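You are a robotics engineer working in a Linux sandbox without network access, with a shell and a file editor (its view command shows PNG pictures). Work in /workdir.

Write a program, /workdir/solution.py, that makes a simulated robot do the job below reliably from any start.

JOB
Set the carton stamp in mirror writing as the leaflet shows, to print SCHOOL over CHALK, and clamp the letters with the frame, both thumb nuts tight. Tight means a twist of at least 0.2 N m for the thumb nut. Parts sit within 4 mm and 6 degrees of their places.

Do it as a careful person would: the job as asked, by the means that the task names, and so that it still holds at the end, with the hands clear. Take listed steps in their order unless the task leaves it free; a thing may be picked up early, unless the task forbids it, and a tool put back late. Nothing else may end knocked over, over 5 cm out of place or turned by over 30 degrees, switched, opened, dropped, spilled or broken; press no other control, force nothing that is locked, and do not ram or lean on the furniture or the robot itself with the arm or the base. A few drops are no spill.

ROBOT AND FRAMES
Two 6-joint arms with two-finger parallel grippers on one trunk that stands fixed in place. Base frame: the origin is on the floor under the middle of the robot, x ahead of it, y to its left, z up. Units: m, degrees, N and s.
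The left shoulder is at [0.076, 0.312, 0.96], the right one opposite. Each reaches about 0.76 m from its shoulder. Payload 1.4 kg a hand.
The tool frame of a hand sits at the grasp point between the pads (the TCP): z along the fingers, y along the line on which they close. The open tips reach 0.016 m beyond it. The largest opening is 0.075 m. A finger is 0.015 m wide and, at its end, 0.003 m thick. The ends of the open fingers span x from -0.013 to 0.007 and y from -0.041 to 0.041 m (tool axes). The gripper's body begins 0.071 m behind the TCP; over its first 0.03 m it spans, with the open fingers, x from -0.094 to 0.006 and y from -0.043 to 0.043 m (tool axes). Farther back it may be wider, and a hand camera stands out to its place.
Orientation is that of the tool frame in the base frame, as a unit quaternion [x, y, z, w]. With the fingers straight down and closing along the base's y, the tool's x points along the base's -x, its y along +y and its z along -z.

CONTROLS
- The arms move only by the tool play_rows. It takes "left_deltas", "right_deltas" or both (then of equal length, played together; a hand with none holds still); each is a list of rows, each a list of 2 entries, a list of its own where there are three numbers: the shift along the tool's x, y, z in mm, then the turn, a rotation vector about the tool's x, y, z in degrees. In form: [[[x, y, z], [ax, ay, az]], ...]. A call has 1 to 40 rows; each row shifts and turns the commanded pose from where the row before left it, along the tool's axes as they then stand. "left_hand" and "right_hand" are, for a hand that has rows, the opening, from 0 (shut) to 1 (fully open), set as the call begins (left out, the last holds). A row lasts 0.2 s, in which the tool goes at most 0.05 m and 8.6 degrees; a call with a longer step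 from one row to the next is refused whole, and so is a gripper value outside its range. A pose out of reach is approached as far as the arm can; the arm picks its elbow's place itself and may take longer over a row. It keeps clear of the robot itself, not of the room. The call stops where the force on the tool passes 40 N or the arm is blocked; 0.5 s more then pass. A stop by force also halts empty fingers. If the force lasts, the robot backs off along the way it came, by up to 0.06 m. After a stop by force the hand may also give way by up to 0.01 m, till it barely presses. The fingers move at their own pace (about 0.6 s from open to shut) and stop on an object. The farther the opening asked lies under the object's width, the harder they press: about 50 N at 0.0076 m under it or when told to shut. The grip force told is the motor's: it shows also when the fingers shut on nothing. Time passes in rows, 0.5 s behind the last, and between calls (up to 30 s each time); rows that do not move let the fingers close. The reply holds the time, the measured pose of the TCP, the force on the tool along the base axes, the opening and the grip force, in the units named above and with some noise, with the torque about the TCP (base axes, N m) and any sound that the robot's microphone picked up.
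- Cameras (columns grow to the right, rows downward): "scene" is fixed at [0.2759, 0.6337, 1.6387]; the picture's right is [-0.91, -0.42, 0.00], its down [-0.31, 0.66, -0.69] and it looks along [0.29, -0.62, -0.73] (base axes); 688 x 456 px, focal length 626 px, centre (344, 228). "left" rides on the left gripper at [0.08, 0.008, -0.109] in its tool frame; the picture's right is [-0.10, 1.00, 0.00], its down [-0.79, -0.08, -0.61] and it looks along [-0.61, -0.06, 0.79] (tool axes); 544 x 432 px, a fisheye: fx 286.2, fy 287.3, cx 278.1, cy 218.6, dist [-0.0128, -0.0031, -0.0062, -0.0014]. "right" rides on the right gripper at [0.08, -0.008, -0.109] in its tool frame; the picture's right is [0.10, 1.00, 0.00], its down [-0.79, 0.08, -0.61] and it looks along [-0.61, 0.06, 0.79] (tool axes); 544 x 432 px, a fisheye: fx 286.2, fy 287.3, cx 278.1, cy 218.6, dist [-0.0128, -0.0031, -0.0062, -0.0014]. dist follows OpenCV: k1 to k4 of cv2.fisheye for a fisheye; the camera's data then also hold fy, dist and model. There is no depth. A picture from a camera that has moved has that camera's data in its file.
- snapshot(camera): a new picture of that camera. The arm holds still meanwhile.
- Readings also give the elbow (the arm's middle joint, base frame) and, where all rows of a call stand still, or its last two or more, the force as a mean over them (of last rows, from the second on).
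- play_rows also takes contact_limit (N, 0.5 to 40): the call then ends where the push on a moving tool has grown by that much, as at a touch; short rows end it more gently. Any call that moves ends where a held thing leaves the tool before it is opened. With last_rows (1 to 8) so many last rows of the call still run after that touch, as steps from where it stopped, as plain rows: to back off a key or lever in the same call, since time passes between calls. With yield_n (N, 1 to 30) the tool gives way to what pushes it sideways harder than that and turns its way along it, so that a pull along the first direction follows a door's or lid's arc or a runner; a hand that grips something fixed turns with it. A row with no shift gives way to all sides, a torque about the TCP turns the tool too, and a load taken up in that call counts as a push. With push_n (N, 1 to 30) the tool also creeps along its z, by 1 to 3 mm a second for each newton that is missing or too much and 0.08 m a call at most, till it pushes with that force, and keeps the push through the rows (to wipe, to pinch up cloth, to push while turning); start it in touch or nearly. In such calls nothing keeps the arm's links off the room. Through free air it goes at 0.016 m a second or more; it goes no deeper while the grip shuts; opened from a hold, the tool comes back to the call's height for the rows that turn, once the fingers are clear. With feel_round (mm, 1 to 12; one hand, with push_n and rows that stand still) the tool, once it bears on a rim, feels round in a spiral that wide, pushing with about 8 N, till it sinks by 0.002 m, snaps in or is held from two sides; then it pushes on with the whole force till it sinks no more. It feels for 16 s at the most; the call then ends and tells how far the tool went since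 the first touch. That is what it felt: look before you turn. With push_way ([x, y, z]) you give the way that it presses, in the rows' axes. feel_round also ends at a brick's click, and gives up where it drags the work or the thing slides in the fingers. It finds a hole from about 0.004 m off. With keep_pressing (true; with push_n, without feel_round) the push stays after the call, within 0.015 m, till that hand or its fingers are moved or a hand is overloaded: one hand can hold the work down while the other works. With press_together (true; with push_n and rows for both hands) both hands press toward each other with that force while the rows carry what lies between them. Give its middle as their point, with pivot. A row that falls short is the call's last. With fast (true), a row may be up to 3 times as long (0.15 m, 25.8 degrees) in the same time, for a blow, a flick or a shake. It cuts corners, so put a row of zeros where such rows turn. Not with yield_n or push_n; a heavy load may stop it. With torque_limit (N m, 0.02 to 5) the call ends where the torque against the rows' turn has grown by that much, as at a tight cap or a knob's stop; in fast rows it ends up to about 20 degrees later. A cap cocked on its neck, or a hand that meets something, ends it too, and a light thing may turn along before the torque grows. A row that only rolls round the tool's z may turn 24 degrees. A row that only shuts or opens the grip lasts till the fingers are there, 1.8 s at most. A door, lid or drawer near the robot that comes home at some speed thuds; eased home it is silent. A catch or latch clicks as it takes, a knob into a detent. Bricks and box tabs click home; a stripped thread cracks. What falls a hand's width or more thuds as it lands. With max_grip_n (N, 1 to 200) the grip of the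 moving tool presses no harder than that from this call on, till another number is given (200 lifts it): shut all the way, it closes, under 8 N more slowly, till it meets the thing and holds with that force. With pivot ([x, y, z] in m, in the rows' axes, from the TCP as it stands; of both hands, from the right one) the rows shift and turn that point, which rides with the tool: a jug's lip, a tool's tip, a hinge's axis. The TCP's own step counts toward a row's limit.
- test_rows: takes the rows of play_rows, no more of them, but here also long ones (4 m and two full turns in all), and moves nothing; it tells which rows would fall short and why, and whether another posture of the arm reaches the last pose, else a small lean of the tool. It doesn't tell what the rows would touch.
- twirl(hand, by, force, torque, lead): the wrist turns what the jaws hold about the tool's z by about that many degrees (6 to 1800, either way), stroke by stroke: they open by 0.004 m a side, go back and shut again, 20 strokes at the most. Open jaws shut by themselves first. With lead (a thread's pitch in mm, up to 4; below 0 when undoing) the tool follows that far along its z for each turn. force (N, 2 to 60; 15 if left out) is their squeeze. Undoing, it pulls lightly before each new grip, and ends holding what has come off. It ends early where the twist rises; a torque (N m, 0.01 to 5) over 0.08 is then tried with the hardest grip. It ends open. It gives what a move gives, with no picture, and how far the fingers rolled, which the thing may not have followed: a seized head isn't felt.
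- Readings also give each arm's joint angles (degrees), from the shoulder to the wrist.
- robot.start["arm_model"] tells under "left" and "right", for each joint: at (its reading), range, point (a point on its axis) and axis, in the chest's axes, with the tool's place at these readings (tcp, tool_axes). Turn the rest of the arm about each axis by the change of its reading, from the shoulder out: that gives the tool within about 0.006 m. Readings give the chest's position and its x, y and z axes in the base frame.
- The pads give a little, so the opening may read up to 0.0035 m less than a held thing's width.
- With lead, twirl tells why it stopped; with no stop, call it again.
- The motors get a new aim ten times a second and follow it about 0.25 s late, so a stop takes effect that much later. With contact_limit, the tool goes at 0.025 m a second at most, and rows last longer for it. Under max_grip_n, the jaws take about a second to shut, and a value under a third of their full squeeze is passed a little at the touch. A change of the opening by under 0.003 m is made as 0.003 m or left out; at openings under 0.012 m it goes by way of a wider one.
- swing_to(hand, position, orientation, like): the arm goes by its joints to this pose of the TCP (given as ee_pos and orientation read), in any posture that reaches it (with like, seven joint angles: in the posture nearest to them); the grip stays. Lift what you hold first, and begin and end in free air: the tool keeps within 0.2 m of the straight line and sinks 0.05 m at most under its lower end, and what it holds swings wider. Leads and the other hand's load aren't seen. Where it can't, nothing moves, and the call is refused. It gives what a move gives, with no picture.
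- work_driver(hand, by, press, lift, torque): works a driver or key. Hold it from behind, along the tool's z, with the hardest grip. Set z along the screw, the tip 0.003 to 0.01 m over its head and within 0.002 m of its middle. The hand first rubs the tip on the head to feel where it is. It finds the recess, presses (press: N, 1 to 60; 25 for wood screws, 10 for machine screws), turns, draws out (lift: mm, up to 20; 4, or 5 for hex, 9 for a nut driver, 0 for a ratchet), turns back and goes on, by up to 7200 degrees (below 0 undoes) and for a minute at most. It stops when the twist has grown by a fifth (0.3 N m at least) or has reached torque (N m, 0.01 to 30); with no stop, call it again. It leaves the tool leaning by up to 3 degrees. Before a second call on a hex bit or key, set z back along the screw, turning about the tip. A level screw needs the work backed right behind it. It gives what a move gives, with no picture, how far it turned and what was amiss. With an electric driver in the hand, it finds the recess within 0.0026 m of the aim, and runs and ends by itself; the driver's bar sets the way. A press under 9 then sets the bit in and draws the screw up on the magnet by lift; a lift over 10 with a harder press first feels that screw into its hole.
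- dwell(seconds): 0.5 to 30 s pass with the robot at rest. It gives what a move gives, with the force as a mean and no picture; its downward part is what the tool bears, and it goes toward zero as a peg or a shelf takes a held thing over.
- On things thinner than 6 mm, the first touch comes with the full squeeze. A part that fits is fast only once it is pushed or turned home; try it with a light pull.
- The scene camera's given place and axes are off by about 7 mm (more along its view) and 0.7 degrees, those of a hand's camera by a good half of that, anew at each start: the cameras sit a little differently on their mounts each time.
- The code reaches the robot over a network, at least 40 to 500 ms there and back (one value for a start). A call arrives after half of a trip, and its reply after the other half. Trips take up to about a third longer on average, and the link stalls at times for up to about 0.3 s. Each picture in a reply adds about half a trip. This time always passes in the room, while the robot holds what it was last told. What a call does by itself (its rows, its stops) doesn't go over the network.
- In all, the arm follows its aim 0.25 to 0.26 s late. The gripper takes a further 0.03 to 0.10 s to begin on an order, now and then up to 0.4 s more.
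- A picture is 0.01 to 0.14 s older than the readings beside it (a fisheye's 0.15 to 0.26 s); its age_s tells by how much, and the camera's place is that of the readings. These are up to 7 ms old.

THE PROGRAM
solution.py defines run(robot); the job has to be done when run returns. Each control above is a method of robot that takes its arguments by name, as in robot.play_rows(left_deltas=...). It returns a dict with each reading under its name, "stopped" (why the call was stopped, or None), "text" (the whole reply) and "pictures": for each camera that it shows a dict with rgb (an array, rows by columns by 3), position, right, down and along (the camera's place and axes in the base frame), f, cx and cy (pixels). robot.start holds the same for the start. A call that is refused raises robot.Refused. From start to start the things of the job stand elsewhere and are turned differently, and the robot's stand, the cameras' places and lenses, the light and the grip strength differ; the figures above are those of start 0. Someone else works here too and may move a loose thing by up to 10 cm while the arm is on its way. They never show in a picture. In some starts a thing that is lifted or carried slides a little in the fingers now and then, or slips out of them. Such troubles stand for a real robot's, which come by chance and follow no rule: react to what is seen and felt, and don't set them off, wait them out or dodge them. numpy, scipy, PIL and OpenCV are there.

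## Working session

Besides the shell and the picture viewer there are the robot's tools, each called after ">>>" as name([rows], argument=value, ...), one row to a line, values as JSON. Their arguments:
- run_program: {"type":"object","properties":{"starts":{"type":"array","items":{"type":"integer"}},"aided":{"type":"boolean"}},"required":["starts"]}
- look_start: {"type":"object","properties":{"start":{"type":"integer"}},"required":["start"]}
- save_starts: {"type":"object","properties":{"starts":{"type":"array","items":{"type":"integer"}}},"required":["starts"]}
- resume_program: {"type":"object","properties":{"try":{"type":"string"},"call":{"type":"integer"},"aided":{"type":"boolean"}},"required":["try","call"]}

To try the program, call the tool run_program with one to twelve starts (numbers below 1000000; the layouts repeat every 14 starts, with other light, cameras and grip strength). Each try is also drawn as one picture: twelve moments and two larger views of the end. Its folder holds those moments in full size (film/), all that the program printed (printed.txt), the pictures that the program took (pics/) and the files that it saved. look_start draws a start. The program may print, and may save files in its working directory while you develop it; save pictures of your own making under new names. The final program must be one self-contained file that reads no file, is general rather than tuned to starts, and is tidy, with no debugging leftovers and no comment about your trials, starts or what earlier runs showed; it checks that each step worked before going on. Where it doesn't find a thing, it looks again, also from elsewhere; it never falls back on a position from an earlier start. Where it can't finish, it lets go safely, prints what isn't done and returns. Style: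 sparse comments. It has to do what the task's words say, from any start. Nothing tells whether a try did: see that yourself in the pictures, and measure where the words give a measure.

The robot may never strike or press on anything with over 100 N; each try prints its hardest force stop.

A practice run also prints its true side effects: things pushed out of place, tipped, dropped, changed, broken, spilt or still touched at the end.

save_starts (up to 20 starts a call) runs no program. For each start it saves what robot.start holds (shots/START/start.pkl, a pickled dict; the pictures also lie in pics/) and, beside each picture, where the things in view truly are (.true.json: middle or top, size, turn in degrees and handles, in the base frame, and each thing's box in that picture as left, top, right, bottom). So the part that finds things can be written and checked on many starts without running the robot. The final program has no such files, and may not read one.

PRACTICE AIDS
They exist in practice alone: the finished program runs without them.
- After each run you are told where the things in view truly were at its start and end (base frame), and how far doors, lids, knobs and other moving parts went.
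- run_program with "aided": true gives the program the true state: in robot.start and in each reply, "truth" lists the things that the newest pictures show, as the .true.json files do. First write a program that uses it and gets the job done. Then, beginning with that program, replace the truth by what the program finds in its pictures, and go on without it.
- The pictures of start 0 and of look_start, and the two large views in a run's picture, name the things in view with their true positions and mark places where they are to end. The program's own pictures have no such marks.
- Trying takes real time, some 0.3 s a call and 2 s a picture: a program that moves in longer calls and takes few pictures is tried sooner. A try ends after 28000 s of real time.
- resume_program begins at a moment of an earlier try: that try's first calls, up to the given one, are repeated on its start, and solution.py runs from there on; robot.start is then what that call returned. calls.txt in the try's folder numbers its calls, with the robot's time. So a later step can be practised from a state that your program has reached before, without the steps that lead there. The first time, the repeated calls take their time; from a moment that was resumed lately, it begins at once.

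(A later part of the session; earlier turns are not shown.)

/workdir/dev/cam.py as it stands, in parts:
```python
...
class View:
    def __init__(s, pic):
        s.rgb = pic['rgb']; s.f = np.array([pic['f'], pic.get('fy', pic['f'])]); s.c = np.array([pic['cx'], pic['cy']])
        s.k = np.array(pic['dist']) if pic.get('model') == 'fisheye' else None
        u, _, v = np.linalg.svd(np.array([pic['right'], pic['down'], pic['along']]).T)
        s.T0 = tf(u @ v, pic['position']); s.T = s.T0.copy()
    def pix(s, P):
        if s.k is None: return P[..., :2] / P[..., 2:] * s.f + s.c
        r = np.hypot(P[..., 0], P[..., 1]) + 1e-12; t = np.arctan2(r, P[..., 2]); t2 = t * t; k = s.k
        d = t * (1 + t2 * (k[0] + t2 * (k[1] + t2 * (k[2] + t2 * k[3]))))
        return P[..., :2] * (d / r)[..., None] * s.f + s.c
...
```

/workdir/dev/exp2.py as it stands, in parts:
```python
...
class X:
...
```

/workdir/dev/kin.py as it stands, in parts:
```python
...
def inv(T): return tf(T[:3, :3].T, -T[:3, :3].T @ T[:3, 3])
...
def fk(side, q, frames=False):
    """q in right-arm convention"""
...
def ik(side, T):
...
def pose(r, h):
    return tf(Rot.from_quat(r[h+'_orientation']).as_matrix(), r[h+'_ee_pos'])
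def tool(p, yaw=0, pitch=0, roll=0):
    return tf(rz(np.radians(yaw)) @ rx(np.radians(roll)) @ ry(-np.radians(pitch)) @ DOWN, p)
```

View /workdir/tmp/a.png

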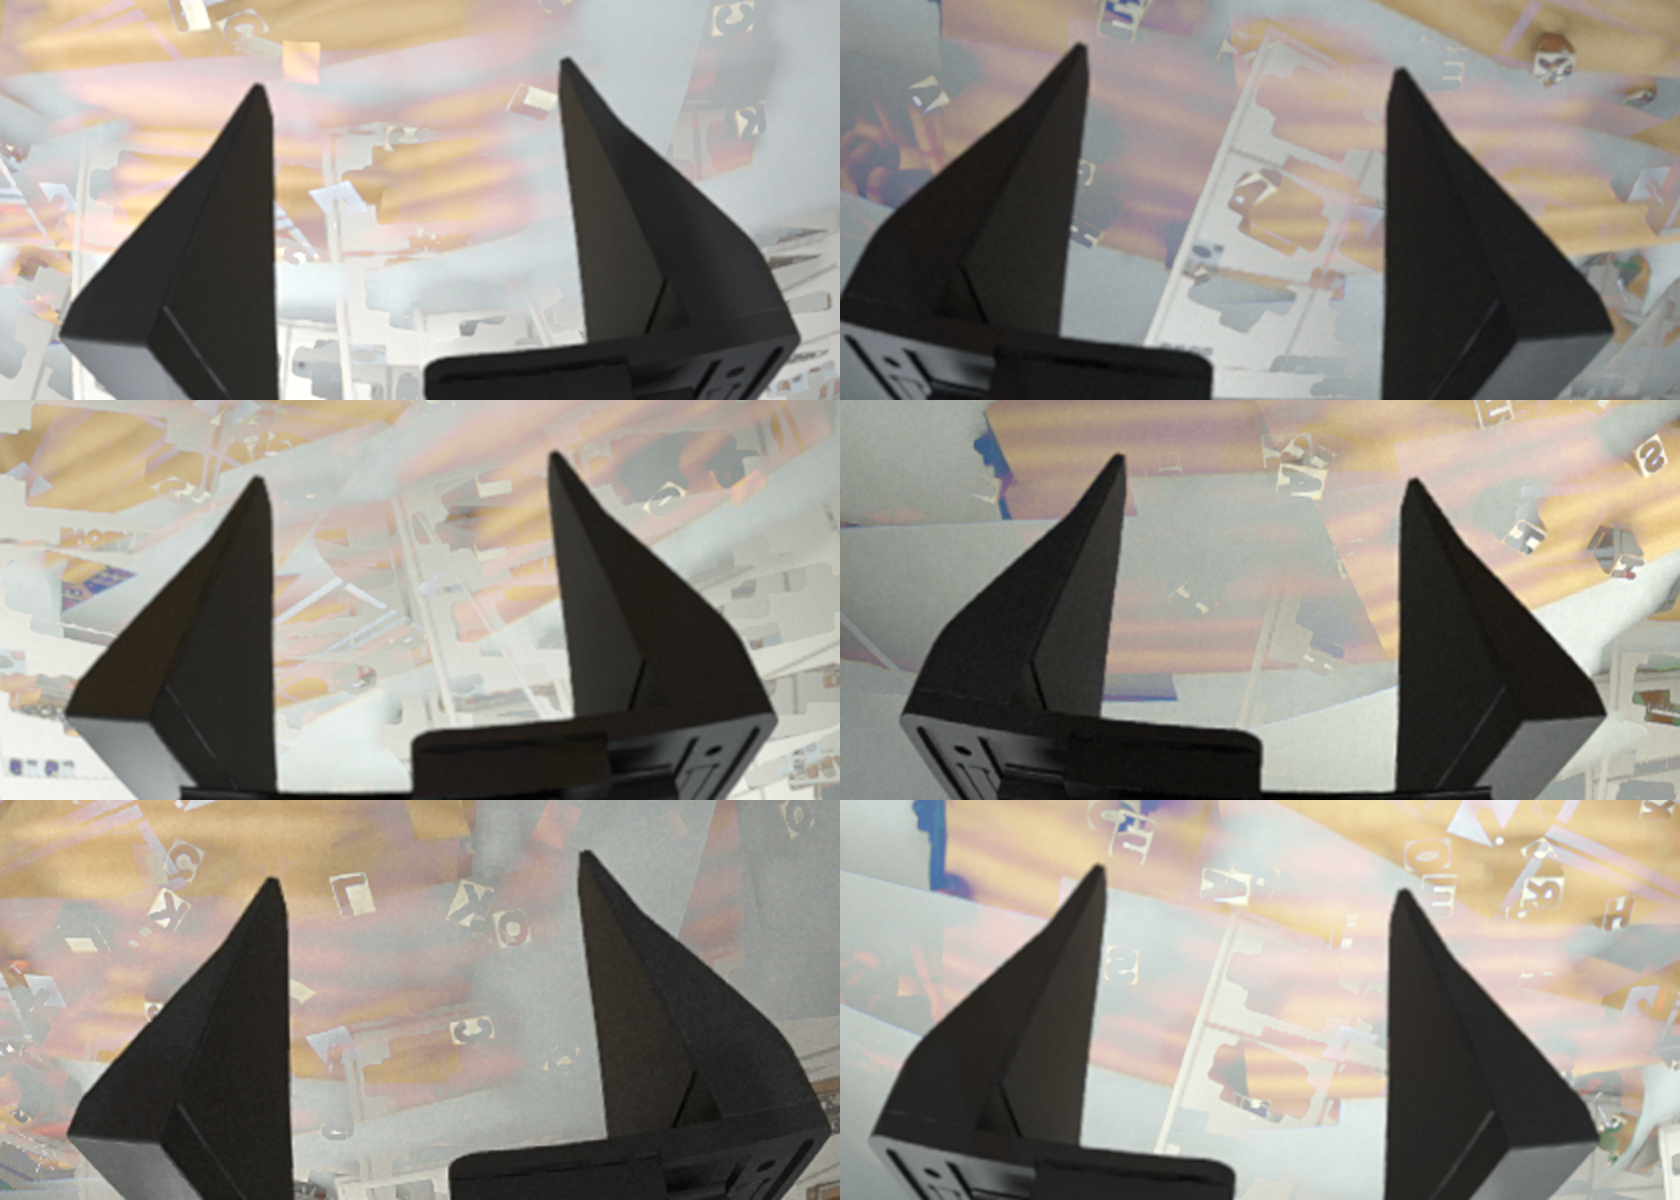

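```bash
cd /workdir/dev; cat > fing.py <<'E'
from cam import *
import pickle
np.set_printoptions(precision=2,suppress=True,linewidth=150)
log=pickle.load(open('../runs/007_start2/log.pkl','rb'))
L=[l for l in log if l['cam']=='right']
S=[l for l in pickle.load(open('../data/s2.pkl','rb')) if l['cam']=='right']
v=View(S[0]['pic']); X=inv(pose(S[0]['read'],'right'))@v.T0; print(X, [l['read']['right_grip_width'] for l in L],S[0]['read']['right_grip_width'])
A=np.max([l['pic']['rgb'] for l in S],0)
angs=np.arange(28,60,0.1); ys=np.arange(-0.75,0.85,0.0015)
def rect(im):
    a=np.radians(angs)[:,None]
    d=np.stack([-np.sin(a)+0*ys,ys+0*a,np.cos(a)+0*ys],-1)
    return cv2.remap(im,v.pix(d@X[:3,:3]).astype(np.float32),None,cv2.INTER_CUBIC)
R=[rect(A),rect(L[1]['pic']['rgb']),rect(L[2]['pic']['rgb']),rect(L[4]['pic']['rgb'])]
cv2.imwrite('../tmp/a.png',np.vstack([R[0]]+[np.clip(r*2.0,0,255).astype(np.uint8) for r in R[1:]])[:,:,::-1])
def cross(im,i,lo,hi,sign):
    p=im[i,:,2].astype(float); g=cv2.GaussianBlur(np.gradient(p)[None],(0,0),2)[0]*sign
    a,b=np.searchsorted(ys,[lo,hi]); k=a+np.argmax(g[a:b]); return ys[k]+0.0015*0.5*(g[k-1]-g[k+1])/(g[k-1]-2*g[k]+g[k+1])
w0,w1=S[0]['read']['right_grip_width']*1000,L[1]['read']['right_grip_width']*1000
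for i in range(30,260,10):
    c=0.03
    o=[(cross(r,i,-0.74,c,-1),cross(r,i,-0.74,c,1),cross(r,i,c,0.84 if k==0 else 0.4,-1),cross(r,i,c,0.84 if k==0 else 0.4,1)) for k,r in enumerate(R[:2])]
    out=[]
    for a,b in ((1,2),(0,3)):
        s0,s1=o[0][b]-o[0][a],o[1][b]-o[1][a]; rho=(w0-w1)/(s0-s1); an=np.radians(angs[i])
        out+=[X[0,3]*1000-rho*np.sin(an),(s0*rho-w0)/2,X[2,3]*1000+rho*np.cos(an),X[1,3]*1000+rho*(o[0][a]+o[0][b])/2]
    print(round(angs[i]),np.array(out))
E
python fing.py
```

```text
[[ 0.1  -0.79 -0.61  0.08]
 [ 1.    0.08  0.06 -0.01]
 [-0.   -0.61  0.79 -0.11]
 [ 0.    0.    0.    1.  ]] [0.0751, 0.0224, 0.0, 0.0, 0.0449, 0.0449] 0.0751
31 [   0.94   17.46   20.37   28.3  -117.37  101.95  217.28   87.41]
32 [-2552.85  1259.67  4102.28   262.72   445.17  -235.55  -695.55   -46.08]
33 [ 183.14  -86.7  -269.93  -18.18  175.86  -90.79 -258.73  -17.88]
34 [ 180.61  -83.75 -260.22  -17.56  183.61  -96.3  -264.67  -18.83]
35 [ 272.48 -122.68 -385.91  -25.66  392.46 -216.39 -557.26  -40.84]
36 [  380.55  -166.55  -524.66   -34.91 -1265.58   741.33  1741.05   134.65]
37 [ 272.38 -118.65 -366.25  -24.9   557.76 -318.64 -744.96  -58.08]
38 [ 188.63  -82.52 -249.95  -17.1   528.84 -305.71 -685.4   -54.92]
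39 [ 180.95  -78.57 -235.54  -16.36  370.81 -215.79 -469.99  -38.9 ]
40 [ -29.55    5.64   19.72    1.32  293.96 -172.62 -365.83  -30.56]
41 [-33.43   6.3   19.68   1.57   3.9   11.12 -23.27   0.28]
42 [-36.67   6.92  18.8    1.59   3.94  12.33 -26.31   0.3 ]
43 [-42.     8.11  20.08   2.     3.92  13.49 -29.16   0.37]
44 [-44.76   8.56  18.48   1.9    3.6   14.7  -31.6    0.37]
45 [-49.86   9.67  19.17   2.26   3.32  16.01 -34.01   0.38]
46 [-53.04  10.2   17.81   2.25   3.42  16.99 -36.71   0.37]
47 [-57.37  11.18  17.46   2.3    3.75  17.88 -39.53   0.39]
48 [ -8.12  -6.88 -31.27  -1.37   3.56  18.98 -41.79   0.41]
49 [ -9.29  -6.77 -32.97  -1.35   3.87  19.85 -44.41   0.48]
50 [-69.39  13.5   14.79   2.7   32.95  -1.72 -71.09  -2.7 ]
51 [-75.4   14.81  15.3    3.12  29.77   1.3  -69.87  -2.39]
52 [-12.09  -6.86 -38.57  -1.36  30.41   1.33 -71.78  -2.4 ]
53 [-84.35  16.76  13.35   3.4   30.86   1.41 -73.46  -2.35]
```

View /workdir/tmp/a.png

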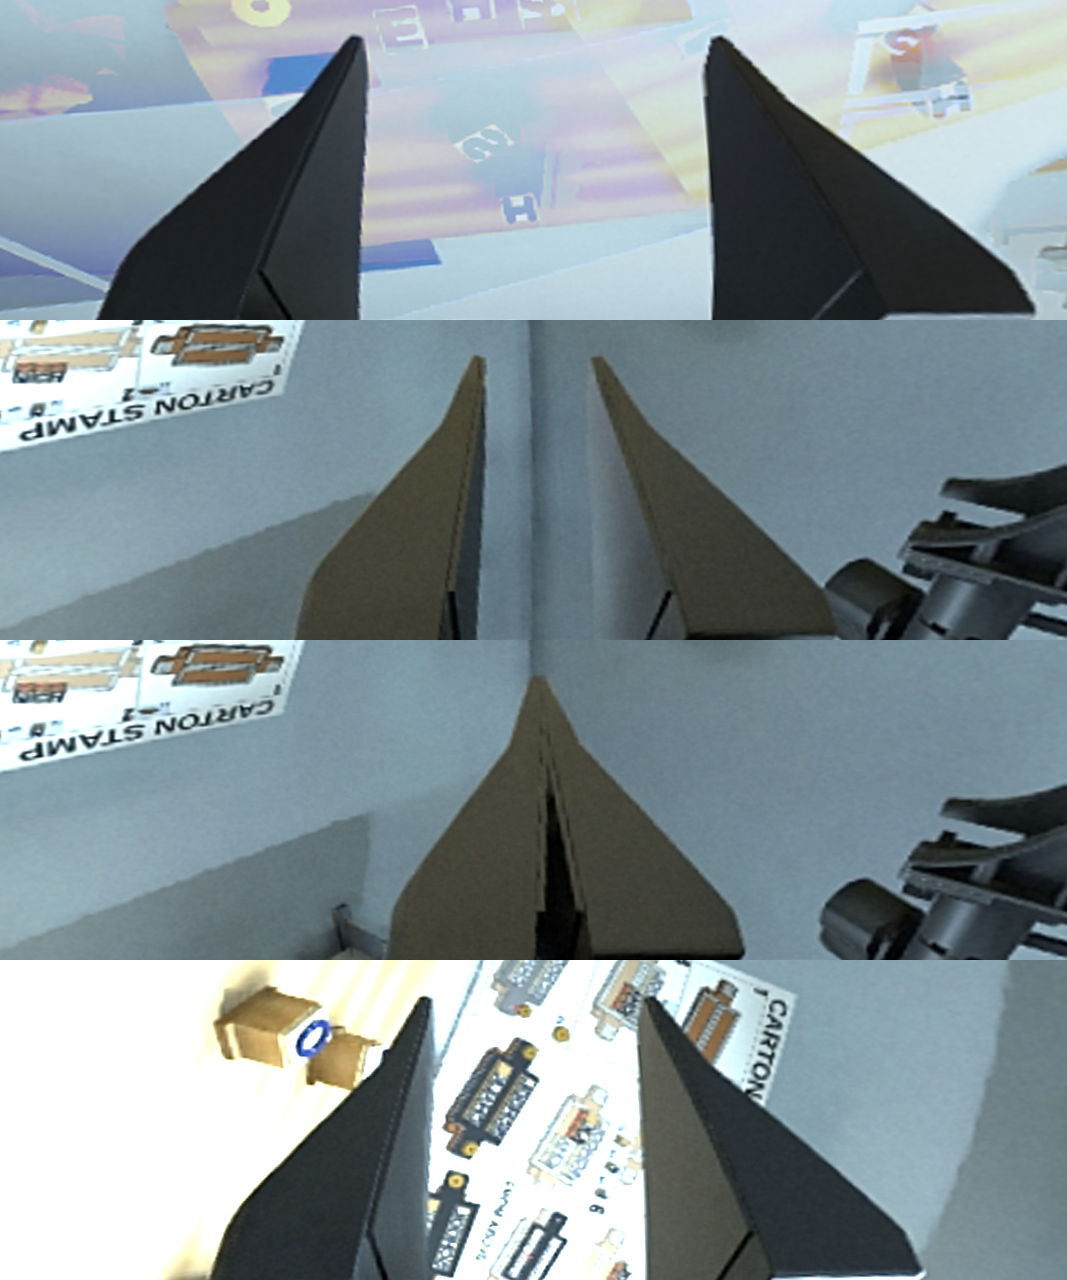

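```bash
cd /workdir/dev; cat >> fing.py <<'E'
print('---')
def cr(im,i,x0,sign,half=14):
    p=im[i].astype(float)[:,2]; g=cv2.GaussianBlur(np.gradient(p)[None],(0,0),2)[0]*sign
    a=int(x0)-half; k=a+np.argmax(g[a:a+2*half]); return k+0.5*(g[k-1]-g[k+1])/(g[k-1]-2*g[k]+g[k+1])
def trace(im,x0,sign,i0=45):
    out={};x=x0
    for i in range(i0,300): x=out[i]=cr(im,i,x,sign,6)
    x=out[i0]
    for i in range(i0,37,-1): x=out[i]=cr(im,i,x,sign,4)
    return out
O=[(trace(R[0],345,-1),trace(R[0],730,1)),(trace(R[2],528,-1),trace(R[2],550,1))]
I=[(trace(R[0],365,1),trace(R[0],708,-1)),(trace(R[3],432,1),trace(R[3],645,-1))]
for i in [39,42,45,50,55,60,70,80,90,100,110,120,140,160,200,240,270,295]:
    out=[]
    for Q,w1 in ((I,44.9),(O,0)):
        s0,s1=[(q[1][i]-q[0][i])*0.0015 for q in Q]; rho=(w0-w1)/(s0-s1); an=np.radians(angs[i])
        out+=[X[0,3]*1000-rho*np.sin(an),(s0*rho-w0)/2,X[2,3]*1000+rho*np.cos(an),X[1,3]*1000+rho*(ys[0]+0.0015*(Q[0][0][i]+Q[0][1][i])/2)]
    print(round(angs[i],1),np.array(out))
E
python fing.py | sed -n '/---/,$p'
```

```text
---
31.9 [ 2.2   0.57 13.82  0.25  6.22  1.79  7.36 -0.06]
32.2 [ 1.16  0.68 14.04  0.31  6.58  2.    5.45 -0.02]
32.5 [-0.08  0.74 14.56  0.4   6.56  2.19  4.15 -0.08]
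33.0 [-0.95  0.37 13.54  0.38  6.53  2.49  2.02 -0.04]
33.5 [-2.53  0.34 13.6   0.36  6.39  2.94  0.12 -0.08]
34.0 [-3.02 -0.08 12.01  0.3   6.46  3.4  -2.04  0.06]
35.0 [-6.69  0.29 12.77  0.29  6.15  4.17 -5.56  0.03]
36.0 [-9.54  0.45 12.25  0.31  6.1   4.8  -9.27  0.04]
37.0 [-10.72   0.21   9.45   0.31   5.83   5.56 -12.52   0.03]
38.0 [-14.42   0.94   9.94   0.35   6.12   6.05 -16.35  -0.02]
39.0 [-11.29  -1.06   1.86   0.     6.32   7.01 -19.89   0.1 ]
40.0 [-14.2   -0.46   1.42   0.05   6.32   8.3  -23.03   0.06]
42.0 [-18.76   0.04  -1.09   0.15   6.2   10.83 -28.82   0.06]
44.0 [-22.29   0.2   -4.79   0.16   5.88  13.13 -33.97   0.12]
48.0 [-30.36   0.93 -11.25   0.24   6.05  17.11 -44.03   0.14]
52.0 [-38.22   1.92 -18.16   0.45   6.06  20.73 -52.75   0.24]
55.0 [-45.03   2.68 -22.91   0.51   5.33  23.   -58.17   1.01]
57.5 [-52.13   3.83 -26.23   0.54   5.07  23.15 -62.67   1.13]
```

```bash
cd /workdir; mkdir -p src; cat > src/a_geo.py <<'E'
"""Sets the carton stamp (SCHOOL over CHALK, mirrored), lays the frame on and tightens both thumb nuts.

Every hand-camera picture is matched against edge models of the kit. That gives the true pose of the hand,
which the soft arms do not report, and the poses of the loose parts. Metres and radians, unless a name says otherwise.
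"""
import itertools

import cv2
import numpy as np
from scipy.spatial import ConvexHull
from scipy.spatial.transform import Rotation

MM = 1e-3
DEG = np.pi / 180
UP = np.array([0.0, 0.0, 1.0])
RNG = np.random.default_rng(0)


# ---------------------------------------------------------------- poses

def turn(axis, angle):
    c, s, T = np.cos(angle), np.sin(angle), np.eye(4)
    i, j = (axis + 1) % 3, (axis + 2) % 3
    T[i, i], T[i, j], T[j, i], T[j, j] = c, -s, s, c
    return T


def shift(x=0.0, y=0.0, z=0.0):
    T = np.eye(4)
    T[:3, 3] = x, y, z
    return T


def rigid(R, p):
    T = shift(*p)
    T[:3, :3] = R
    return T


def inverse(T):
    return rigid(T[:3, :3].T, -T[:3, :3].T @ T[:3, 3])


def apply(T, points):
    return np.asarray(points) @ T[:3, :3].T + T[:3, 3]


def motion(twist, pivot):
    R = Rotation.from_rotvec(twist[3:]).as_matrix()
    return rigid(R, pivot - R @ pivot + twist[:3])


def nudged(T, twist):
    return motion(np.asarray(twist, float), T[:3, 3]) @ T


def twist_between(A, B):
    return np.r_[B[:3, 3] - A[:3, 3], Rotation.from_matrix(B[:3, :3] @ A[:3, :3].T).as_rotvec()]


def length(v):
    return np.linalg.norm(v, axis=-1)


def unit(v):
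    return v / (length(v)[..., None] + 1e-12)


def yaw_of(T):
    return np.arctan2(T[1, 0], T[0, 0])


def tilt_of(T):
    return np.arccos(np.clip(T[2, 2], -1, 1))


DOWN = turn(1, np.pi)


def hand_pose(point, heading, pitch=0.0):
    """Fingers down at the point, leaning by pitch toward the heading; the camera trails behind."""
    return shift(*point) @ turn(2, heading) @ turn(1, -pitch) @ DOWN


# ---------------------------------------------------------------- arm kinematics

SIDES = {'left': 1.0, 'right': -1.0}
UPPER_ARM, FOREARM, FOREARM_KINK = 0.264, np.hypot(0.245, 0.06), np.arctan2(0.06, 0.245)
SHOULDER, WRIST, HAND, CRANK = 0.02, 0.074, 0.1663, 0.044
JOINT_LOW = np.array([-148, -88, 14, -88, 2, -118]) * DEG
JOINT_HIGH = np.array([148, 118, 175, 88, 178, 118]) * DEG


def arm_base(side):
    return np.array([0.06, 0.3 * SIDES[side], 0.96])


def chain(side, q):
    """Frames of the six joints, then of the tool."""
    links = (shift(*arm_base(side)) @ turn(2, q[0]), shift(SHOULDER) @ turn(1, q[1]),
             shift(z=UPPER_ARM) @ turn(1, q[2] - np.pi / 2), shift(0.245, 0, 0.06) @ turn(1, q[3] - np.pi / 2),
             shift(z=-WRIST) @ turn(0, np.pi / 2 - q[4]), turn(2, -q[5]), shift(-CRANK, 0, -HAND) @ DOWN)
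    return list(itertools.accumulate(links, np.matmul))


def jacobian(side, q):
    frames = chain(side, q)
    axes = np.array([F[:3, k] * s for F, k, s in zip(frames, (2, 1, 1, 1, 0, 2), (1, 1, 1, 1, -1, -1))])
    arms = frames[-1][:3, 3] - np.array([F[:3, 3] for F in frames[:6]])
    return np.vstack([np.cross(axes, arms).T, axes.T])


def solve_arm(side, T):
    """Joint angles for one or many tool poses, and the reach that is left."""
    x, y, z = T[..., :3, 0], T[..., :3, 1], T[..., :3, 2]
    w = T[..., :3, 3] - HAND * z - CRANK * x - arm_base(side)
    azimuth = np.arctan2(w[..., 1], w[..., 0])
    c, s = np.cos(azimuth), np.sin(azimuth)
    pitch = np.arctan2(-(c * z[..., 0] + s * z[..., 1]), -z[..., 2])
    lean = np.arcsin(np.clip(c * z[..., 1] - s * z[..., 0], -1, 1))
    roll = np.arctan2(s * x[..., 0] - c * x[..., 1], c * y[..., 1] - s * y[..., 0])
    out = np.hypot(w[..., 0], w[..., 1]) - SHOULDER + WRIST * np.sin(pitch)
    rise = w[..., 2] + WRIST * np.cos(pitch)
    span = np.hypot(out, rise)
    bend = np.arccos(np.clip((span ** 2 - UPPER_ARM ** 2 - FOREARM ** 2) / (2 * UPPER_ARM * FOREARM), -1, 1))
    shoulder = np.arctan2(out, rise) - np.arctan2(FOREARM * np.sin(bend), UPPER_ARM + FOREARM * np.cos(bend))
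    elbow = bend + FOREARM_KINK
    q = np.stack([azimuth, shoulder, elbow, pitch - shoulder - elbow + np.pi, np.pi / 2 - lean, -roll], -1)
    return q, UPPER_ARM + FOREARM - span


def reachable(side, T, spare=15 * MM, slack=4 * DEG):
    q, left = solve_arm(side, T)
    return (left > spare) & (q > JOINT_LOW + slack).all(-1) & (q < JOINT_HIGH - slack).all(-1)


def read_pose(reply, side):
    return rigid(Rotation.from_quat(reply[side + '_orientation']).as_matrix(), reply[side + '_ee_pos'])


E
cat > src/b_shape.py <<'E'
# ---------------------------------------------------------------- shapes (drawn in mm)

# Colour contrast expected from outside to inside across an edge; PLAIN takes any.
PLAIN, PLATE, DARK, STEEL, BOARD, LIT = range(6)
CONTRAST = unit(np.array([[0, 0, 0], [-0.6, 0, 1], [-1, -1, 0], [-0.3, 0, 1], [1, 0, -1], [1, 1, 1]], float))

TABLE_Z, BOARD_Z, FLOOR_Z, RIM_Z, STUD_Z = 0.740, 0.751, 0.797, 0.802, 0.822
BOARD_X, BOARD_Y, STUD_Y, ROW_X = (-0.195, 0.125), 0.35, 0.102, 0.026


def box(x0, x1, y0, y1):
    return [(x0, y0), (x1, y0), (x1, y1), (x0, y1)]


def circle(radius, count, x=0.0, y=0.0):
    angles = np.arange(count) * 2 * np.pi / count
    return np.c_[x + radius * np.cos(angles), y + radius * np.sin(angles)]


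def edges(outline, low, high, paint, step, parts='top bottom upright', crease=None, trim=0.0, along_y=False):
    """Samples on the edges of an extruded outline: point, normals of both faces, paint as outline and as crease."""
    outline = np.array(outline, float)
    ways = np.roll(outline, -1, 0) - outline
    normals = unit(np.c_[ways[:, 1], -ways[:, 0], np.zeros(len(ways))])
    rows = []
    for k, (corner, way, normal) in enumerate(zip(outline, ways, normals)):
        count = max(1, round((length(way) - 2 * trim) / step))
        for run in trim + (np.arange(count) + 0.5) / count * (length(way) - 2 * trim):
            point = corner + unit(way) * run
            for name, level, cap in (('top', high, UP), ('bottom', low, -UP)):
                if name in parts:
                    rows.append([*point, level, *cap, *normal, paint, -1 if crease is None else crease, 0])
        if 'upright' in parts:
            count, hollow = max(1, round((high - low) / step)), np.cross(normals[k - 1], normal)[2] < 0
            for level in low + (np.arange(count) + 0.5) / count * (high - low):
                rows.append([*corner, level, *normals[k - 1], *normal, paint,
                             PLAIN if crease is not None and len(outline) < 12 else -1, hollow])
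    rows = np.array(rows)
    if along_y:
        rows[:, :9] = (rows[:, :9].reshape(-1, 3) @ turn(0, np.pi / 2)[:3, :3].T).reshape(-1, 9)
    rows[:, :3] *= MM
    return rows


def solid(outline, low, high):
    return np.array([(x, y, z) for x, y in outline for z in (low, high)]) * MM


class Shape:
    """Edge samples for matching, and convex solids for occlusion and clearance."""

    def __init__(self, edge_sets, solids):
        self.edges = np.vstack(edge_sets)
        self.corners = np.vstack(solids)
        faces = [np.unique(ConvexHull(s).equations.round(7), axis=0) for s in solids]
        most = max(map(len, faces))
        self.faces = np.array([f[np.arange(most) % len(f)] for f in faces])
        self.centre = (self.corners.min(0) + self.corners.max(0)) / 2
        self.radius = length(self.corners - self.centre).max()

    def distance(self, points):
        return (points @ self.faces[..., :3].reshape(-1, 3).T + self.faces[..., 3].ravel()).reshape(
            *points.shape[:-1], *self.faces.shape[:2]).max(-1).min(-1)

    def hides(self, eye, points, inset=0.5 * MM):
        normals = self.faces[..., :3]
        outside = normals @ eye + self.faces[..., 3] + inset
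        rate = np.einsum('sfk,nk->nsf', normals, points - eye) + 1e-12
        crossing = -outside / rate
        enter = np.where(rate < 0, crossing, 0).max(-1)
        leave = np.where(rate > 0, crossing, 1).min(-1)
        return (enter < np.minimum(leave, 1)).any(-1)


# Glyph outlines as printed, letter's right along x and its top along y; holes run clockwise.
GLYPHS = {}
BLANK, NUT, FRAME = 'blank', 'nut', 'frame'


def block_shape(glyph=None, plate=True, g=dict(fx=16, fz=5, bx=12, by=10, bz=26, px=11.5, py=9.5, pz=29, gz=31)):
    fx, fz, bx, by, bz, px, py, pz, gz = g.values()
    profile = [(-fx, 0), (fx, 0), (fx, fz), (bx, fz), (bx, bz), (-bx, bz), (-bx, fz), (-fx, fz)]
    parts = [edges(profile, -by, by, PLAIN, 4, crease=PLAIN, along_y=True)]
    solids = [solid(box(-fx, fx, -by, by), 0, fz), solid(box(-bx, bx, -by, by), fz, bz)]
    if plate:
        parts.append(edges(box(-px, px, -py, py), bz, pz, PLATE, 3, 'top', crease=LIT))
        solids.append(solid(box(-px, px, -py, py), bz, pz))
    for outline in glyph or ():
        parts.append(edges([(y, x) for x, y in outline][::-1], pz, gz, DARK, 2.5, 'top bottom'))
    return Shape(parts, solids)


def nut_shape(g=dict(R=13, r=8, c=4, h=15, b=3.3)):
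    R, r, c, h, b = g.values()
    return Shape([edges(circle(R, 24), c, h, PLAIN, 3.5, crease=PLAIN), edges(circle(r, 16), 0, c, PLAIN, 3, 'bottom upright', crease=PLAIN),
                  edges(circle(b, 10)[::-1], 0, h, LIT, 3, 'top bottom', crease=LIT)],
                 [solid(circle(R, 12), c, h), solid(circle(r, 8), 0, c)])


def frame_shape(g=dict(X=52, Y=72, e=20, E=118, a=12, b=40, l=62, h=8, r=3.7)):
    X, Y, e, E, a, b, l, h, r = g.values()
    half = [(-X, -Y), (-e, -Y), (-e, -E), (e, -E), (e, -Y), (X, -Y)]
    parts = [edges(half + [(-x, -y) for x, y in half], 0, h, DARK, 6, 'top bottom', trim=8)]
    for s in (-1, 1):
        parts.append(edges(box(min(s * a, s * b), max(s * a, s * b), -l, l)[::-1], 0, h, DARK, 6, 'top bottom', trim=3))
        parts.append(edges(circle(r, 10, y=s * STUD_Y / MM)[::-1], 0, h, PLAIN, 3, 'top', crease=PLAIN))
    bars = [(-X, -b, -Y, Y), (b, X, -Y, Y), (-a, a, -Y, Y), (-X, X, -Y, -l), (-X, X, l, Y), (-e, e, -E, -Y), (-e, e, Y, E)]
    return Shape(parts, [solid(box(*bar), 0, h) for bar in bars])


def station_shape(g=dict(X=51.2, Y=70, a=9.2, b=43, l=62, rim=802, p=13, pz=802, ys=102, r=3, x0=-195, x1=125, by=350)):
    """The holder on its board; the origin lies on the floor under the holder's middle."""
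    X, Y, a, b, l, rim, p, pz, ys, r, x0, x1, by = g.values()
    parts = [edges(box(-X, X, -Y, Y), 797, rim, STEEL, 7, 'top', crease=STEEL, trim=2),
             edges(box(x0, x1, -by, by), 740, 751, BOARD, 12, 'top', crease=LIT, trim=4)]
    solids = [solid(box(x0, x1, -by, by), 740, 751), solid(box(-52, 52, -76, 76), 751, 797), solid(box(-20, 20, -118, 118), 751, 797)]
    for s in (-1, 1):
        parts.append(edges(box(min(s * a, s * b), max(s * a, s * b), -l, l)[::-1], 797, rim, STEEL, 6, 'top', crease=STEEL, trim=2))
        parts.append(edges(box(-p, p, s * ys - p, s * ys + p), 797, pz, STEEL, 5, 'top', crease=STEEL, trim=2))
        solids += [solid(box(-3, 3, s * ys - 3, s * ys + 3), 802, 822), solid(box(-p, p, s * ys - p, s * ys + p), 797, pz),
                   solid(box(min(s * b, s * X), max(s * b, s * X), -Y, Y), 797, rim), solid(box(-X, X, min(s * l, s * Y), max(s * l, s * Y)), 797, rim)]
    solids.append(solid(box(-a, a, -Y, Y), 797, rim))
    return Shape(parts, solids)


# A finger's sections from its tip up: tool z, how far it reaches along -x, its thickness.
FINGER = np.array([(15, -9, 2.5), (0, -15, 3.5), (-17, -37, 6.5), (-35, -60, 13.5), (-60, -90, 24)])
FINGER_BACK = 6.5


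def hand_shape(opening):
    """Occluders only, a little oversize."""
    solids = [solid(box(-95, 12, -68, 68), -150, -63)]
    for s, (a, b) in itertools.product((-1, 1), ((0, 2), (2, 4))):
        solids.append(np.array([(x, s * (opening / MM / 2 + y), z) for z, front, thick in FINGER[a:b + 1]
                                for x in (front - 1, FINGER_BACK + 1.5) for y in (0, thick + 1.5)]) * MM)
    return Shape([np.zeros((0, 12))], solids)


class Thing:
    def __init__(self, kind, pose, shape=None):
        self.kind, self.pose, self.shape = kind, pose, shape or SHAPES[kind]

    @property
    def centre(self):
        return apply(self.pose, self.shape.centre)

    def distance(self, points):
        return self.shape.distance(apply(inverse(self.pose), points))


SHAPES = {BLANK: block_shape(plate=False), NUT: nut_shape(), FRAME: frame_shape(), 'station': station_shape(), 'letter': block_shape(),
          **{letter: block_shape(glyph) for letter, glyph in GLYPHS.items()}}


E
cat > src/c_view.py <<'E'
# ---------------------------------------------------------------- pictures

class View:
    BINS = 8

    def __init__(self, picture):
        self.rgb = picture['rgb']
        self.focal = np.array([picture['f'], picture.get('fy', picture['f'])])
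        self.middle = np.array([picture['cx'], picture['cy']])
        self.fisheye = picture['dist'] if picture.get('model') == 'fisheye' else None
        u, _, v = np.linalg.svd(np.array([picture['right'], picture['down'], picture['along']]).T)
        self.pose = rigid(u @ v, picture['position'])
        self.smooth = cv2.GaussianBlur(self.rgb.astype(np.float32), (0, 0), 0.6)
        self.hand = None
        self._gaps = None

    def bend(self, angle):
        return 1 + sum(k * angle ** (2 * n + 2) for n, k in enumerate(self.fisheye))

    def project(self, points):
        P = (points - self.pose[:3, 3]) @ self.pose[:3, :3]
        if self.fisheye is None:
            return P[..., :2] / P[..., 2:] * self.focal + self.middle
        radius = np.hypot(P[..., 0], P[..., 1]) + 1e-12
        angle = np.minimum(np.arctan2(radius, P[..., 2]), 1.4)
        return P[..., :2] * (angle * self.bend(angle) / radius)[..., None] * self.focal + self.middle

    def rays(self, pixels):
        m = (np.asarray(pixels, float) - self.middle) / self.focal
        angle = radius = length(m) + 1e-12
        for _ in range(5):
            angle = radius / self.bend(angle) if self.fisheye else np.arctan(radius)
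        return np.concatenate([m * (np.sin(angle) / radius)[..., None], np.cos(angle)[..., None]], -1) @ self.pose[:3, :3].T

    def inside(self, pixels, margin=4):
        size = np.array(self.rgb.shape[1::-1])
        within = ((pixels > margin) & (pixels < size - 1 - margin)).all(-1)
        return within & (length(pixels - self.middle) < 290 - margin) if self.fisheye else within

    def sample(self, pixels):
        flat = pixels.reshape(-1, pixels.shape[-2], 2).astype(np.float32)
        return cv2.remap(self.smooth, flat, None, cv2.INTER_CUBIC, borderMode=cv2.BORDER_REPLICATE).reshape(*pixels.shape[:-1], 3)

    def visible(self, points, things):
        eye = self.pose[:3, 3]
        seen = self.inside(self.project(points))
        for thing in [*things, self.hand] if self.hand else things:
            way, centre = points - eye, thing.centre - eye
            along = np.clip(way @ centre / (way * way).sum(-1), 0, 1)
            near = seen & (length(way * along[:, None] - centre) < thing.shape.radius)
            if near.any():
                back = inverse(thing.pose)
                seen[near] = ~thing.shape.hides(apply(back, eye), apply(back, points[near]))
        return seen

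    @property
    def gaps(self):
        """For each edge direction, the distance in pixels to the nearest such edge."""
        if self._gaps is None:
            light = cv2.GaussianBlur(np.log(self.smooth + 25), (0, 0), 0.6) * 400
            gx, gy = cv2.Sobel(light, cv2.CV_32F, 1, 0), cv2.Sobel(light, cv2.CV_32F, 0, 1)
            best = np.argmax(gx * gx + gy * gy, -1)[..., None]
            gx, gy = np.take_along_axis(gx, best, -1)[..., 0], np.take_along_axis(gy, best, -1)[..., 0]
            self.ridges = cv2.Canny(gx.astype(np.int16), gy.astype(np.int16), 70, 140, L2gradient=True) > 0
            self.ways = np.arctan2(gy, gx) / np.pi * self.BINS
            off = [abs((self.ways - k + self.BINS / 2) % self.BINS - self.BINS / 2) for k in range(self.BINS)]
            self._gaps = np.array([cv2.distanceTransform(np.uint8(~self.ridges | (o > 1)), cv2.DIST_L2, 3) for o in off], np.float16)
        return self._gaps

    def gap_at(self, pixels, normals):
        bins = np.rint(np.arctan2(normals[..., 1], normals[..., 0]) / np.pi * self.BINS).astype(int) % self.BINS
        u, v = np.moveaxis(np.rint(pixels).astype(int), -1, 0)
        return self.gaps[bins, v.clip(0, self.rgb.shape[0] - 1), u.clip(0, self.rgb.shape[1] - 1)].astype(np.float32)


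class Sight:
    """The edges of some things that a view should show."""

    def __init__(self, view, things, others=()):
        self.view = view
        rows = [thing.shape.edges for thing in things]
        self.owner = np.repeat(np.arange(len(rows)), [len(r) for r in rows])
        points = np.vstack([apply(thing.pose, r[:, :3]) for thing, r in zip(things, rows)])
        first, second = (np.vstack([r[:, k:k + 3] @ thing.pose[:3, :3].T for thing, r in zip(things, rows)]) for k in (3, 6))
        paint, crease, hollow = np.vstack(rows)[:, 9:].T.astype(int)
        toward = unit(view.pose[:3, 3] - points)
        a, b = (first * toward).sum(-1), (second * toward).sum(-1)
        outline, fold = (a * b < 0) & (hollow == 0), (np.minimum(a, b) > 0) & (crease >= 0)
        keep = outline | fold
        keep[keep] = view.visible(points[keep], [*things, *others])
        tangents = unit(np.cross(first, second))
        outward = np.where(outline[:, None], first + second, np.cross(tangents, first))
        across = unit(np.cross(tangents, toward))
        across *= np.sign((across * outward).sum(-1))[:, None]
        self.index = np.flatnonzero(keep)
        self.points, self.tangents, self.across = points[keep], tangents[keep], across[keep]
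        self.paint, self.owner = np.where(outline, paint, crease)[keep], self.owner[keep]

    def layout(self, D):
        """Pixels and outward picture normals, with the things moved by D."""
        points = apply(D, self.points)
        pixels, ahead, beside = self.view.project(np.stack([points, points + self.tangents @ D[:3, :3].T * 1e-4,
                                                            points + self.across @ D[:3, :3].T * 1e-4]))
        normals = unit(ahead - pixels)[:, ::-1] * (1, -1)
        return pixels, normals * np.sign(((beside - pixels) * normals).sum(-1))[:, None]

    def rates(self, D, pivot, spread):
        points = apply(D, self.points)
        steps = spread[:3].T[:, None] + np.cross(spread[3:].T[:, None], points - pivot)
        return np.moveaxis(self.view.project(points + steps * 1e-3) - self.view.project(points), 0, -1) * 1e3

    def measure(self, pixels, normals, reach):
        """Offset of the picture's edge along each normal; nan where there is none."""
        steps = np.arange(-reach - 1, reach + 1.01, 0.5)
        line = pixels[:, None] + normals[:, None] * steps[:, None]
        sideways = (normals[:, ::-1] * (1, -1))[:, None]
        colours = self.view.sample(np.stack([line - sideways, line, line + sideways])).mean(0)
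        change = colours[:, :-2] - colours[:, 2:]
        strength = np.where((self.paint == PLAIN)[:, None], length(change) * 0.8, np.einsum('nsk,nk->ns', change, CONTRAST[self.paint]))
        a, b, c = strength[:, :-2], strength[:, 1:-1], strength[:, 2:]
        peaks = np.where((b >= a) & (b >= c) & (b > 2.5 + 0.02 * colours[:, 2:-2].mean(-1)), np.sqrt(abs(b)), 0)
        k = np.argmax(peaks * np.exp(-(steps[2:-2] / reach) ** 2), 1)
        a, b, c, found = (v[np.arange(len(k)), k] for v in (a, b, c, peaks))
        return np.where((found > 0) & self.view.inside(pixels), steps[k + 2] + 0.25 * (a - c) / np.minimum(a - 2 * b + c, -1e-6), np.nan)


def coarse_fit(sights, pivot, spread, count):
    """Random search on edge distances, in units of the spread."""
    parts = []
    for sight in sights:
        thin = slice(None, None, 1 + len(sight.points) // 250)
        pixels, normals = sight.layout(np.eye(4))
        parts.append((sight.view, pixels[thin], normals[thin], sight.rates(np.eye(4), pivot, spread)[thin]))
    across = np.vstack([np.einsum('nd,ndk->nk', normals, rates) for _, _, normals, rates in parts])
    power, axes = np.linalg.eigh(across.T @ across / len(across))
    best = np.zeros((1, spread.shape[1]))
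    for stride, blur, number in ((1e3, 4, count), (5, 3, count // 3), (2.5, 2, count // 3), (1.2, 1.3, count // 3)):
        steps = np.minimum(1.1 if stride > 9 else 0.5, stride / 2 / np.sqrt(abs(power) + 1e-9))
        tries = np.vstack([best, best[RNG.integers(len(best), size=number)] + RNG.normal(size=(number, len(steps))) * steps @ axes.T])
        score = sum((1 / (1 + (view.gap_at(pixels + (tries @ rates.reshape(-1, len(steps)).T).reshape(len(tries), -1, 2), normals) / blur) ** 2)).sum(1)
                    for view, pixels, normals, rates in parts) / len(across) - 0.002 * (tries ** 2).sum(1)
        best = tries[np.argsort(-score)[:15]]
    return best[0]


class Fit:
    """Moves the sighted things, within a Gaussian spread of twists about the pivot, till their edges match."""

    def __init__(self, sights, pivot, spread, search=0, reaches=(4, 3, 2, 1.5)):
        sights = [s for s in sights if len(s.points) > 3]
        size = spread.shape[1]
        u = coarse_fit(sights, pivot, spread, search) if search and sights else np.zeros(size)
        information, self.offsets = np.eye(size), np.zeros(0)
        for reach in reaches if sights else ():
            D = motion(spread @ u, pivot)
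            offsets, rates = [], []
            for sight in sights:
                pixels, normals = sight.layout(D)
                offsets.append(sight.measure(pixels, normals, reach))
                rates.append(np.einsum('nd,ndk->nk', normals, sight.rates(D, pivot + spread[:3] @ u, spread)))
            offsets, rates = np.concatenate(offsets), np.vstack(rates)
            found, step = np.isfinite(offsets), np.zeros(size)
            for scale in np.linspace(reach * 0.6, reach * 0.3, 4):
                weights = 2 / (1 + ((offsets[found] - rates[found] @ step) / scale) ** 2) ** 2
                weighted = rates[found].T * weights
                information = weighted @ rates[found] + np.eye(size)
                step = np.linalg.solve(information, weighted @ offsets[found] - u)
            u = u + step
            self.offsets = offsets - rates @ step
        self.motion = motion(spread @ u, pivot)
        self.surprise = length(u)
        self.covariance = spread @ np.linalg.inv(information) @ spread.T
        self.hits = np.exp(-(np.nan_to_num(self.offsets, nan=9) / 0.9) ** 2)
        self.match = self.hits.sum() / (len(self.hits) + 5)


def spread_of(*sizes, frame=np.eye(4)):
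    """Standard deviations along and about the frame's axes, in mm and degrees."""
    sizes = np.array(sizes, float) * np.repeat([MM, DEG], 3)
    return (np.kron(np.eye(2), frame[:3, :3]) * sizes)[:, sizes > 0]


E
cat > dev/lib.py <<'E'
import glob,os,sys,pickle,time
_root=os.path.dirname(os.path.dirname(os.path.abspath(__file__)))
for _f in sorted(glob.glob(_root+'/src/*.py')): exec(compile(open(_f).read(),_f,'exec'))
np.set_printoptions(precision=2,suppress=True,linewidth=170)
def load(s): return pickle.load(open(f'{_root}/data/s{s}.pkl','rb'))
def kind_of(n): return NUT if 'nut' in n else BLANK if 'blank' in n else FRAME if 'frame' in n else n[7].upper() if 'letter' in n else None
def overlay(view,things,others=(),s=2,crop=None):
    im=cv2.resize(np.ascontiguousarray(view.rgb[:,:,::-1]),None,fx=s,fy=s,interpolation=cv2.INTER_CUBIC)
    S=Sight(view,things,others)
    if len(S.points):
        px,n=S.layout(np.eye(4)); o=S.measure(px,n,1.5)
        for u,e in zip(px,o):
            cv2.circle(im,tuple(np.int32((u+.5)*s*16-8).tolist()),16 if s<4 else 24,(0,255,0) if abs(e)<0.8 else (0,0,255),-1,cv2.LINE_AA,4)
    if crop is not None:
        c=np.int32(view.project(np.array(crop[0]))*s); r=crop[1]*s
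        im=cv2.copyMakeBorder(im,r,r,r,r,0); c=np.clip(c,0,np.array(im.shape[1::-1])-2*r); im=im[c[1]:c[1]+2*r,c[0]:c[0]+2*r]
    return im
def sheet(ims,cols,out='a'):
    ims=list(ims)
    while len(ims)%cols: ims.append(np.zeros_like(ims[0]))
    cv2.imwrite(f'{_root}/tmp/{out}.png',np.vstack([np.hstack(ims[i:i+cols]) for i in range(0,len(ims),cols)]))
E
cat > dev/t1.py <<'E'
from lib import *
import kin
q=np.array([.3,.5,1.2,.3,1.3,.7]); T=chain('right',q)[-1]; print(abs(T-kin.fk('right',q)).max(), solve_arm('right',T), kin.ik('right',T))
print(abs(hand_pose((.4,0,.8),.5,.3)-kin.tool((.4,0,.8),np.degrees(.5),np.degrees(.3))).max())
print(abs(jacobian('right',q)-np.array([twist_between(T,chain('right',q+d*1e-6)[-1])*1e6 for d in np.eye(6)]).T).max())
E
cd dev; python t1.py
```

```text
1.1102230246251565e-16 (array([0.3, 0.5, 1.2, 0.3, 1.3, 0.7]), np.float64(0.05828516672901013)) (array([0.3, 0.5, 1.2, 0.3, 1.3, 0.7]), np.float64(0.05828516672901013))
1.1102230246251565e-16
2.719741490353478e-07
```

```bash
cd /workdir/dev; cat > t2.py <<'E'
from lib import *
from scipy.optimize import least_squares
def finger_outline(segs,opening=0.075):
    rows=[]
    for s,(a,b,n) in itertools.product((-1,1),segs):
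        a,b=(np.array([x,s*(opening/MM/2+y),z])*MM for x,y,z in (a,b))
        for p in a+(b-a)*((np.arange(n)+.5)/n)[:,None]:
            toward=unit(np.array([.08,0,-.11])-p); out=unit(np.cross(b-a,toward))*s
            toward=np.cross(out,unit(b-a))*s
            rows.append([*p,*unit(out+toward),*unit(out-toward),DARK,-1,0])
    return Shape([np.array(rows)],[solid(box(0,1,0,1),-200,-199)])
def segs(x):
    dx,dy,dz=x[:3]
    S=[((6.5,19.5,-50),(6.5,7.4,-20.5),12),((6.5,5.5+x[3],-13),(6.5,2.2+x[4],4.5),10),((4,1.9,11.5+x[5]),(4,.9,11.5+x[5]),5),((-2,.3+x[6],13.3),(-8,.3+x[6],12.5),5),((-17,.3+x[7],-1),(-37,1.5+x[8],-17),8)]
    return [((a[0]+dx,a[1],a[2]+dz),(b[0]+dx,b[1],b[2]+dz),n) for a,b,n in S]
V=[]
for s in range(14):
    log=load(s)
    for h in SIDES:
        L=[l for l in log if l['cam']==h and l['tag']=='survey']
        v=View(dict(L[0]['pic'],rgb=np.max([l['pic']['rgb'] for l in L],0))); v.pose=inverse(read_pose(L[0]['read'],h))@v.pose; v.w=L[0]['read'][h+'_grip_width']; V.append(v)
x=np.zeros(9)
for it in range(4):
    D=[];R=[]
    for v in V:
        t=Thing('f',np.eye(4),finger_outline(segs(x),v.w))
        S=Sight(v,[t]); f=Fit([S],v.pose[:3,3],spread_of(3,3,3,.3,.3,.3),search=1500)
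        t.pose=f.motion; v.t=t; D.append(twist_between(v.pose,inverse(f.motion)@v.pose)*[1e3,1e3,1e3,57,57,57]); R.append(f.offsets); v.f=f
    D=np.array(D); R=np.array(R); m=np.nanmedian(R,0); m=(m[:40]+m[40:])/2
    print('mean',D.mean(0),'std',D.std(0),'match',np.min([v.f.match for v in V])); print(m)
    x[0]-=D[:,0].mean(); x[2]-=D[:,2].mean()
    x[3]+=m[12:16].mean()*.4; x[4]+=m[18:22].mean()*.45; x[5]+=m[22:27].mean()*.8; x[6]-=m[27:32].mean()*.5; x[7]-=m[32:35].mean()*.5; x[8]-=m[37:40].mean()*.5
print(D[::2].mean(0),D[1::2].mean(0)); print(np.sqrt(np.diag(V[0].f.covariance))*[1e3,1e3,1e3,57,57,57]); print(np.round([s[:2] for s in segs(x)],2).tolist())
sheet([overlay(v,[v.t],s=3)[450:950,250:1400] for v in V[:2]],1)
E
python t2.py
```

```text
Traceback (most recent call last):
  File "/workdir/dev/t2.py", line 27, in <module>
    S=Sight(v,[t]); f=Fit([S],v.pose[:3,3],spread_of(3,3,3,.3,.3,.3),search=1500)
  File "/workdir/src/c_view.py", line 90, in __init__
    keep[keep] = view.visible(points[keep], [*things, *others])
                 ~~~~~~~~~~~~^^^^^^^^^^^^^^^^^^^^^^^^^^^^^^^^^^
  File "/workdir/src/c_view.py", line 46, in visible
    seen = self.inside(self.project(points))
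  File "/workdir/src/c_view.py", line 38, in inside
    return within & (length(pixels - self.middle) < 290 - margin) if self.fisheye else within
                                                                     ^^^^^^^^^^^^
ValueError: The truth value of an array with more than one element is ambiguous. Use a.any() or a.all()
```

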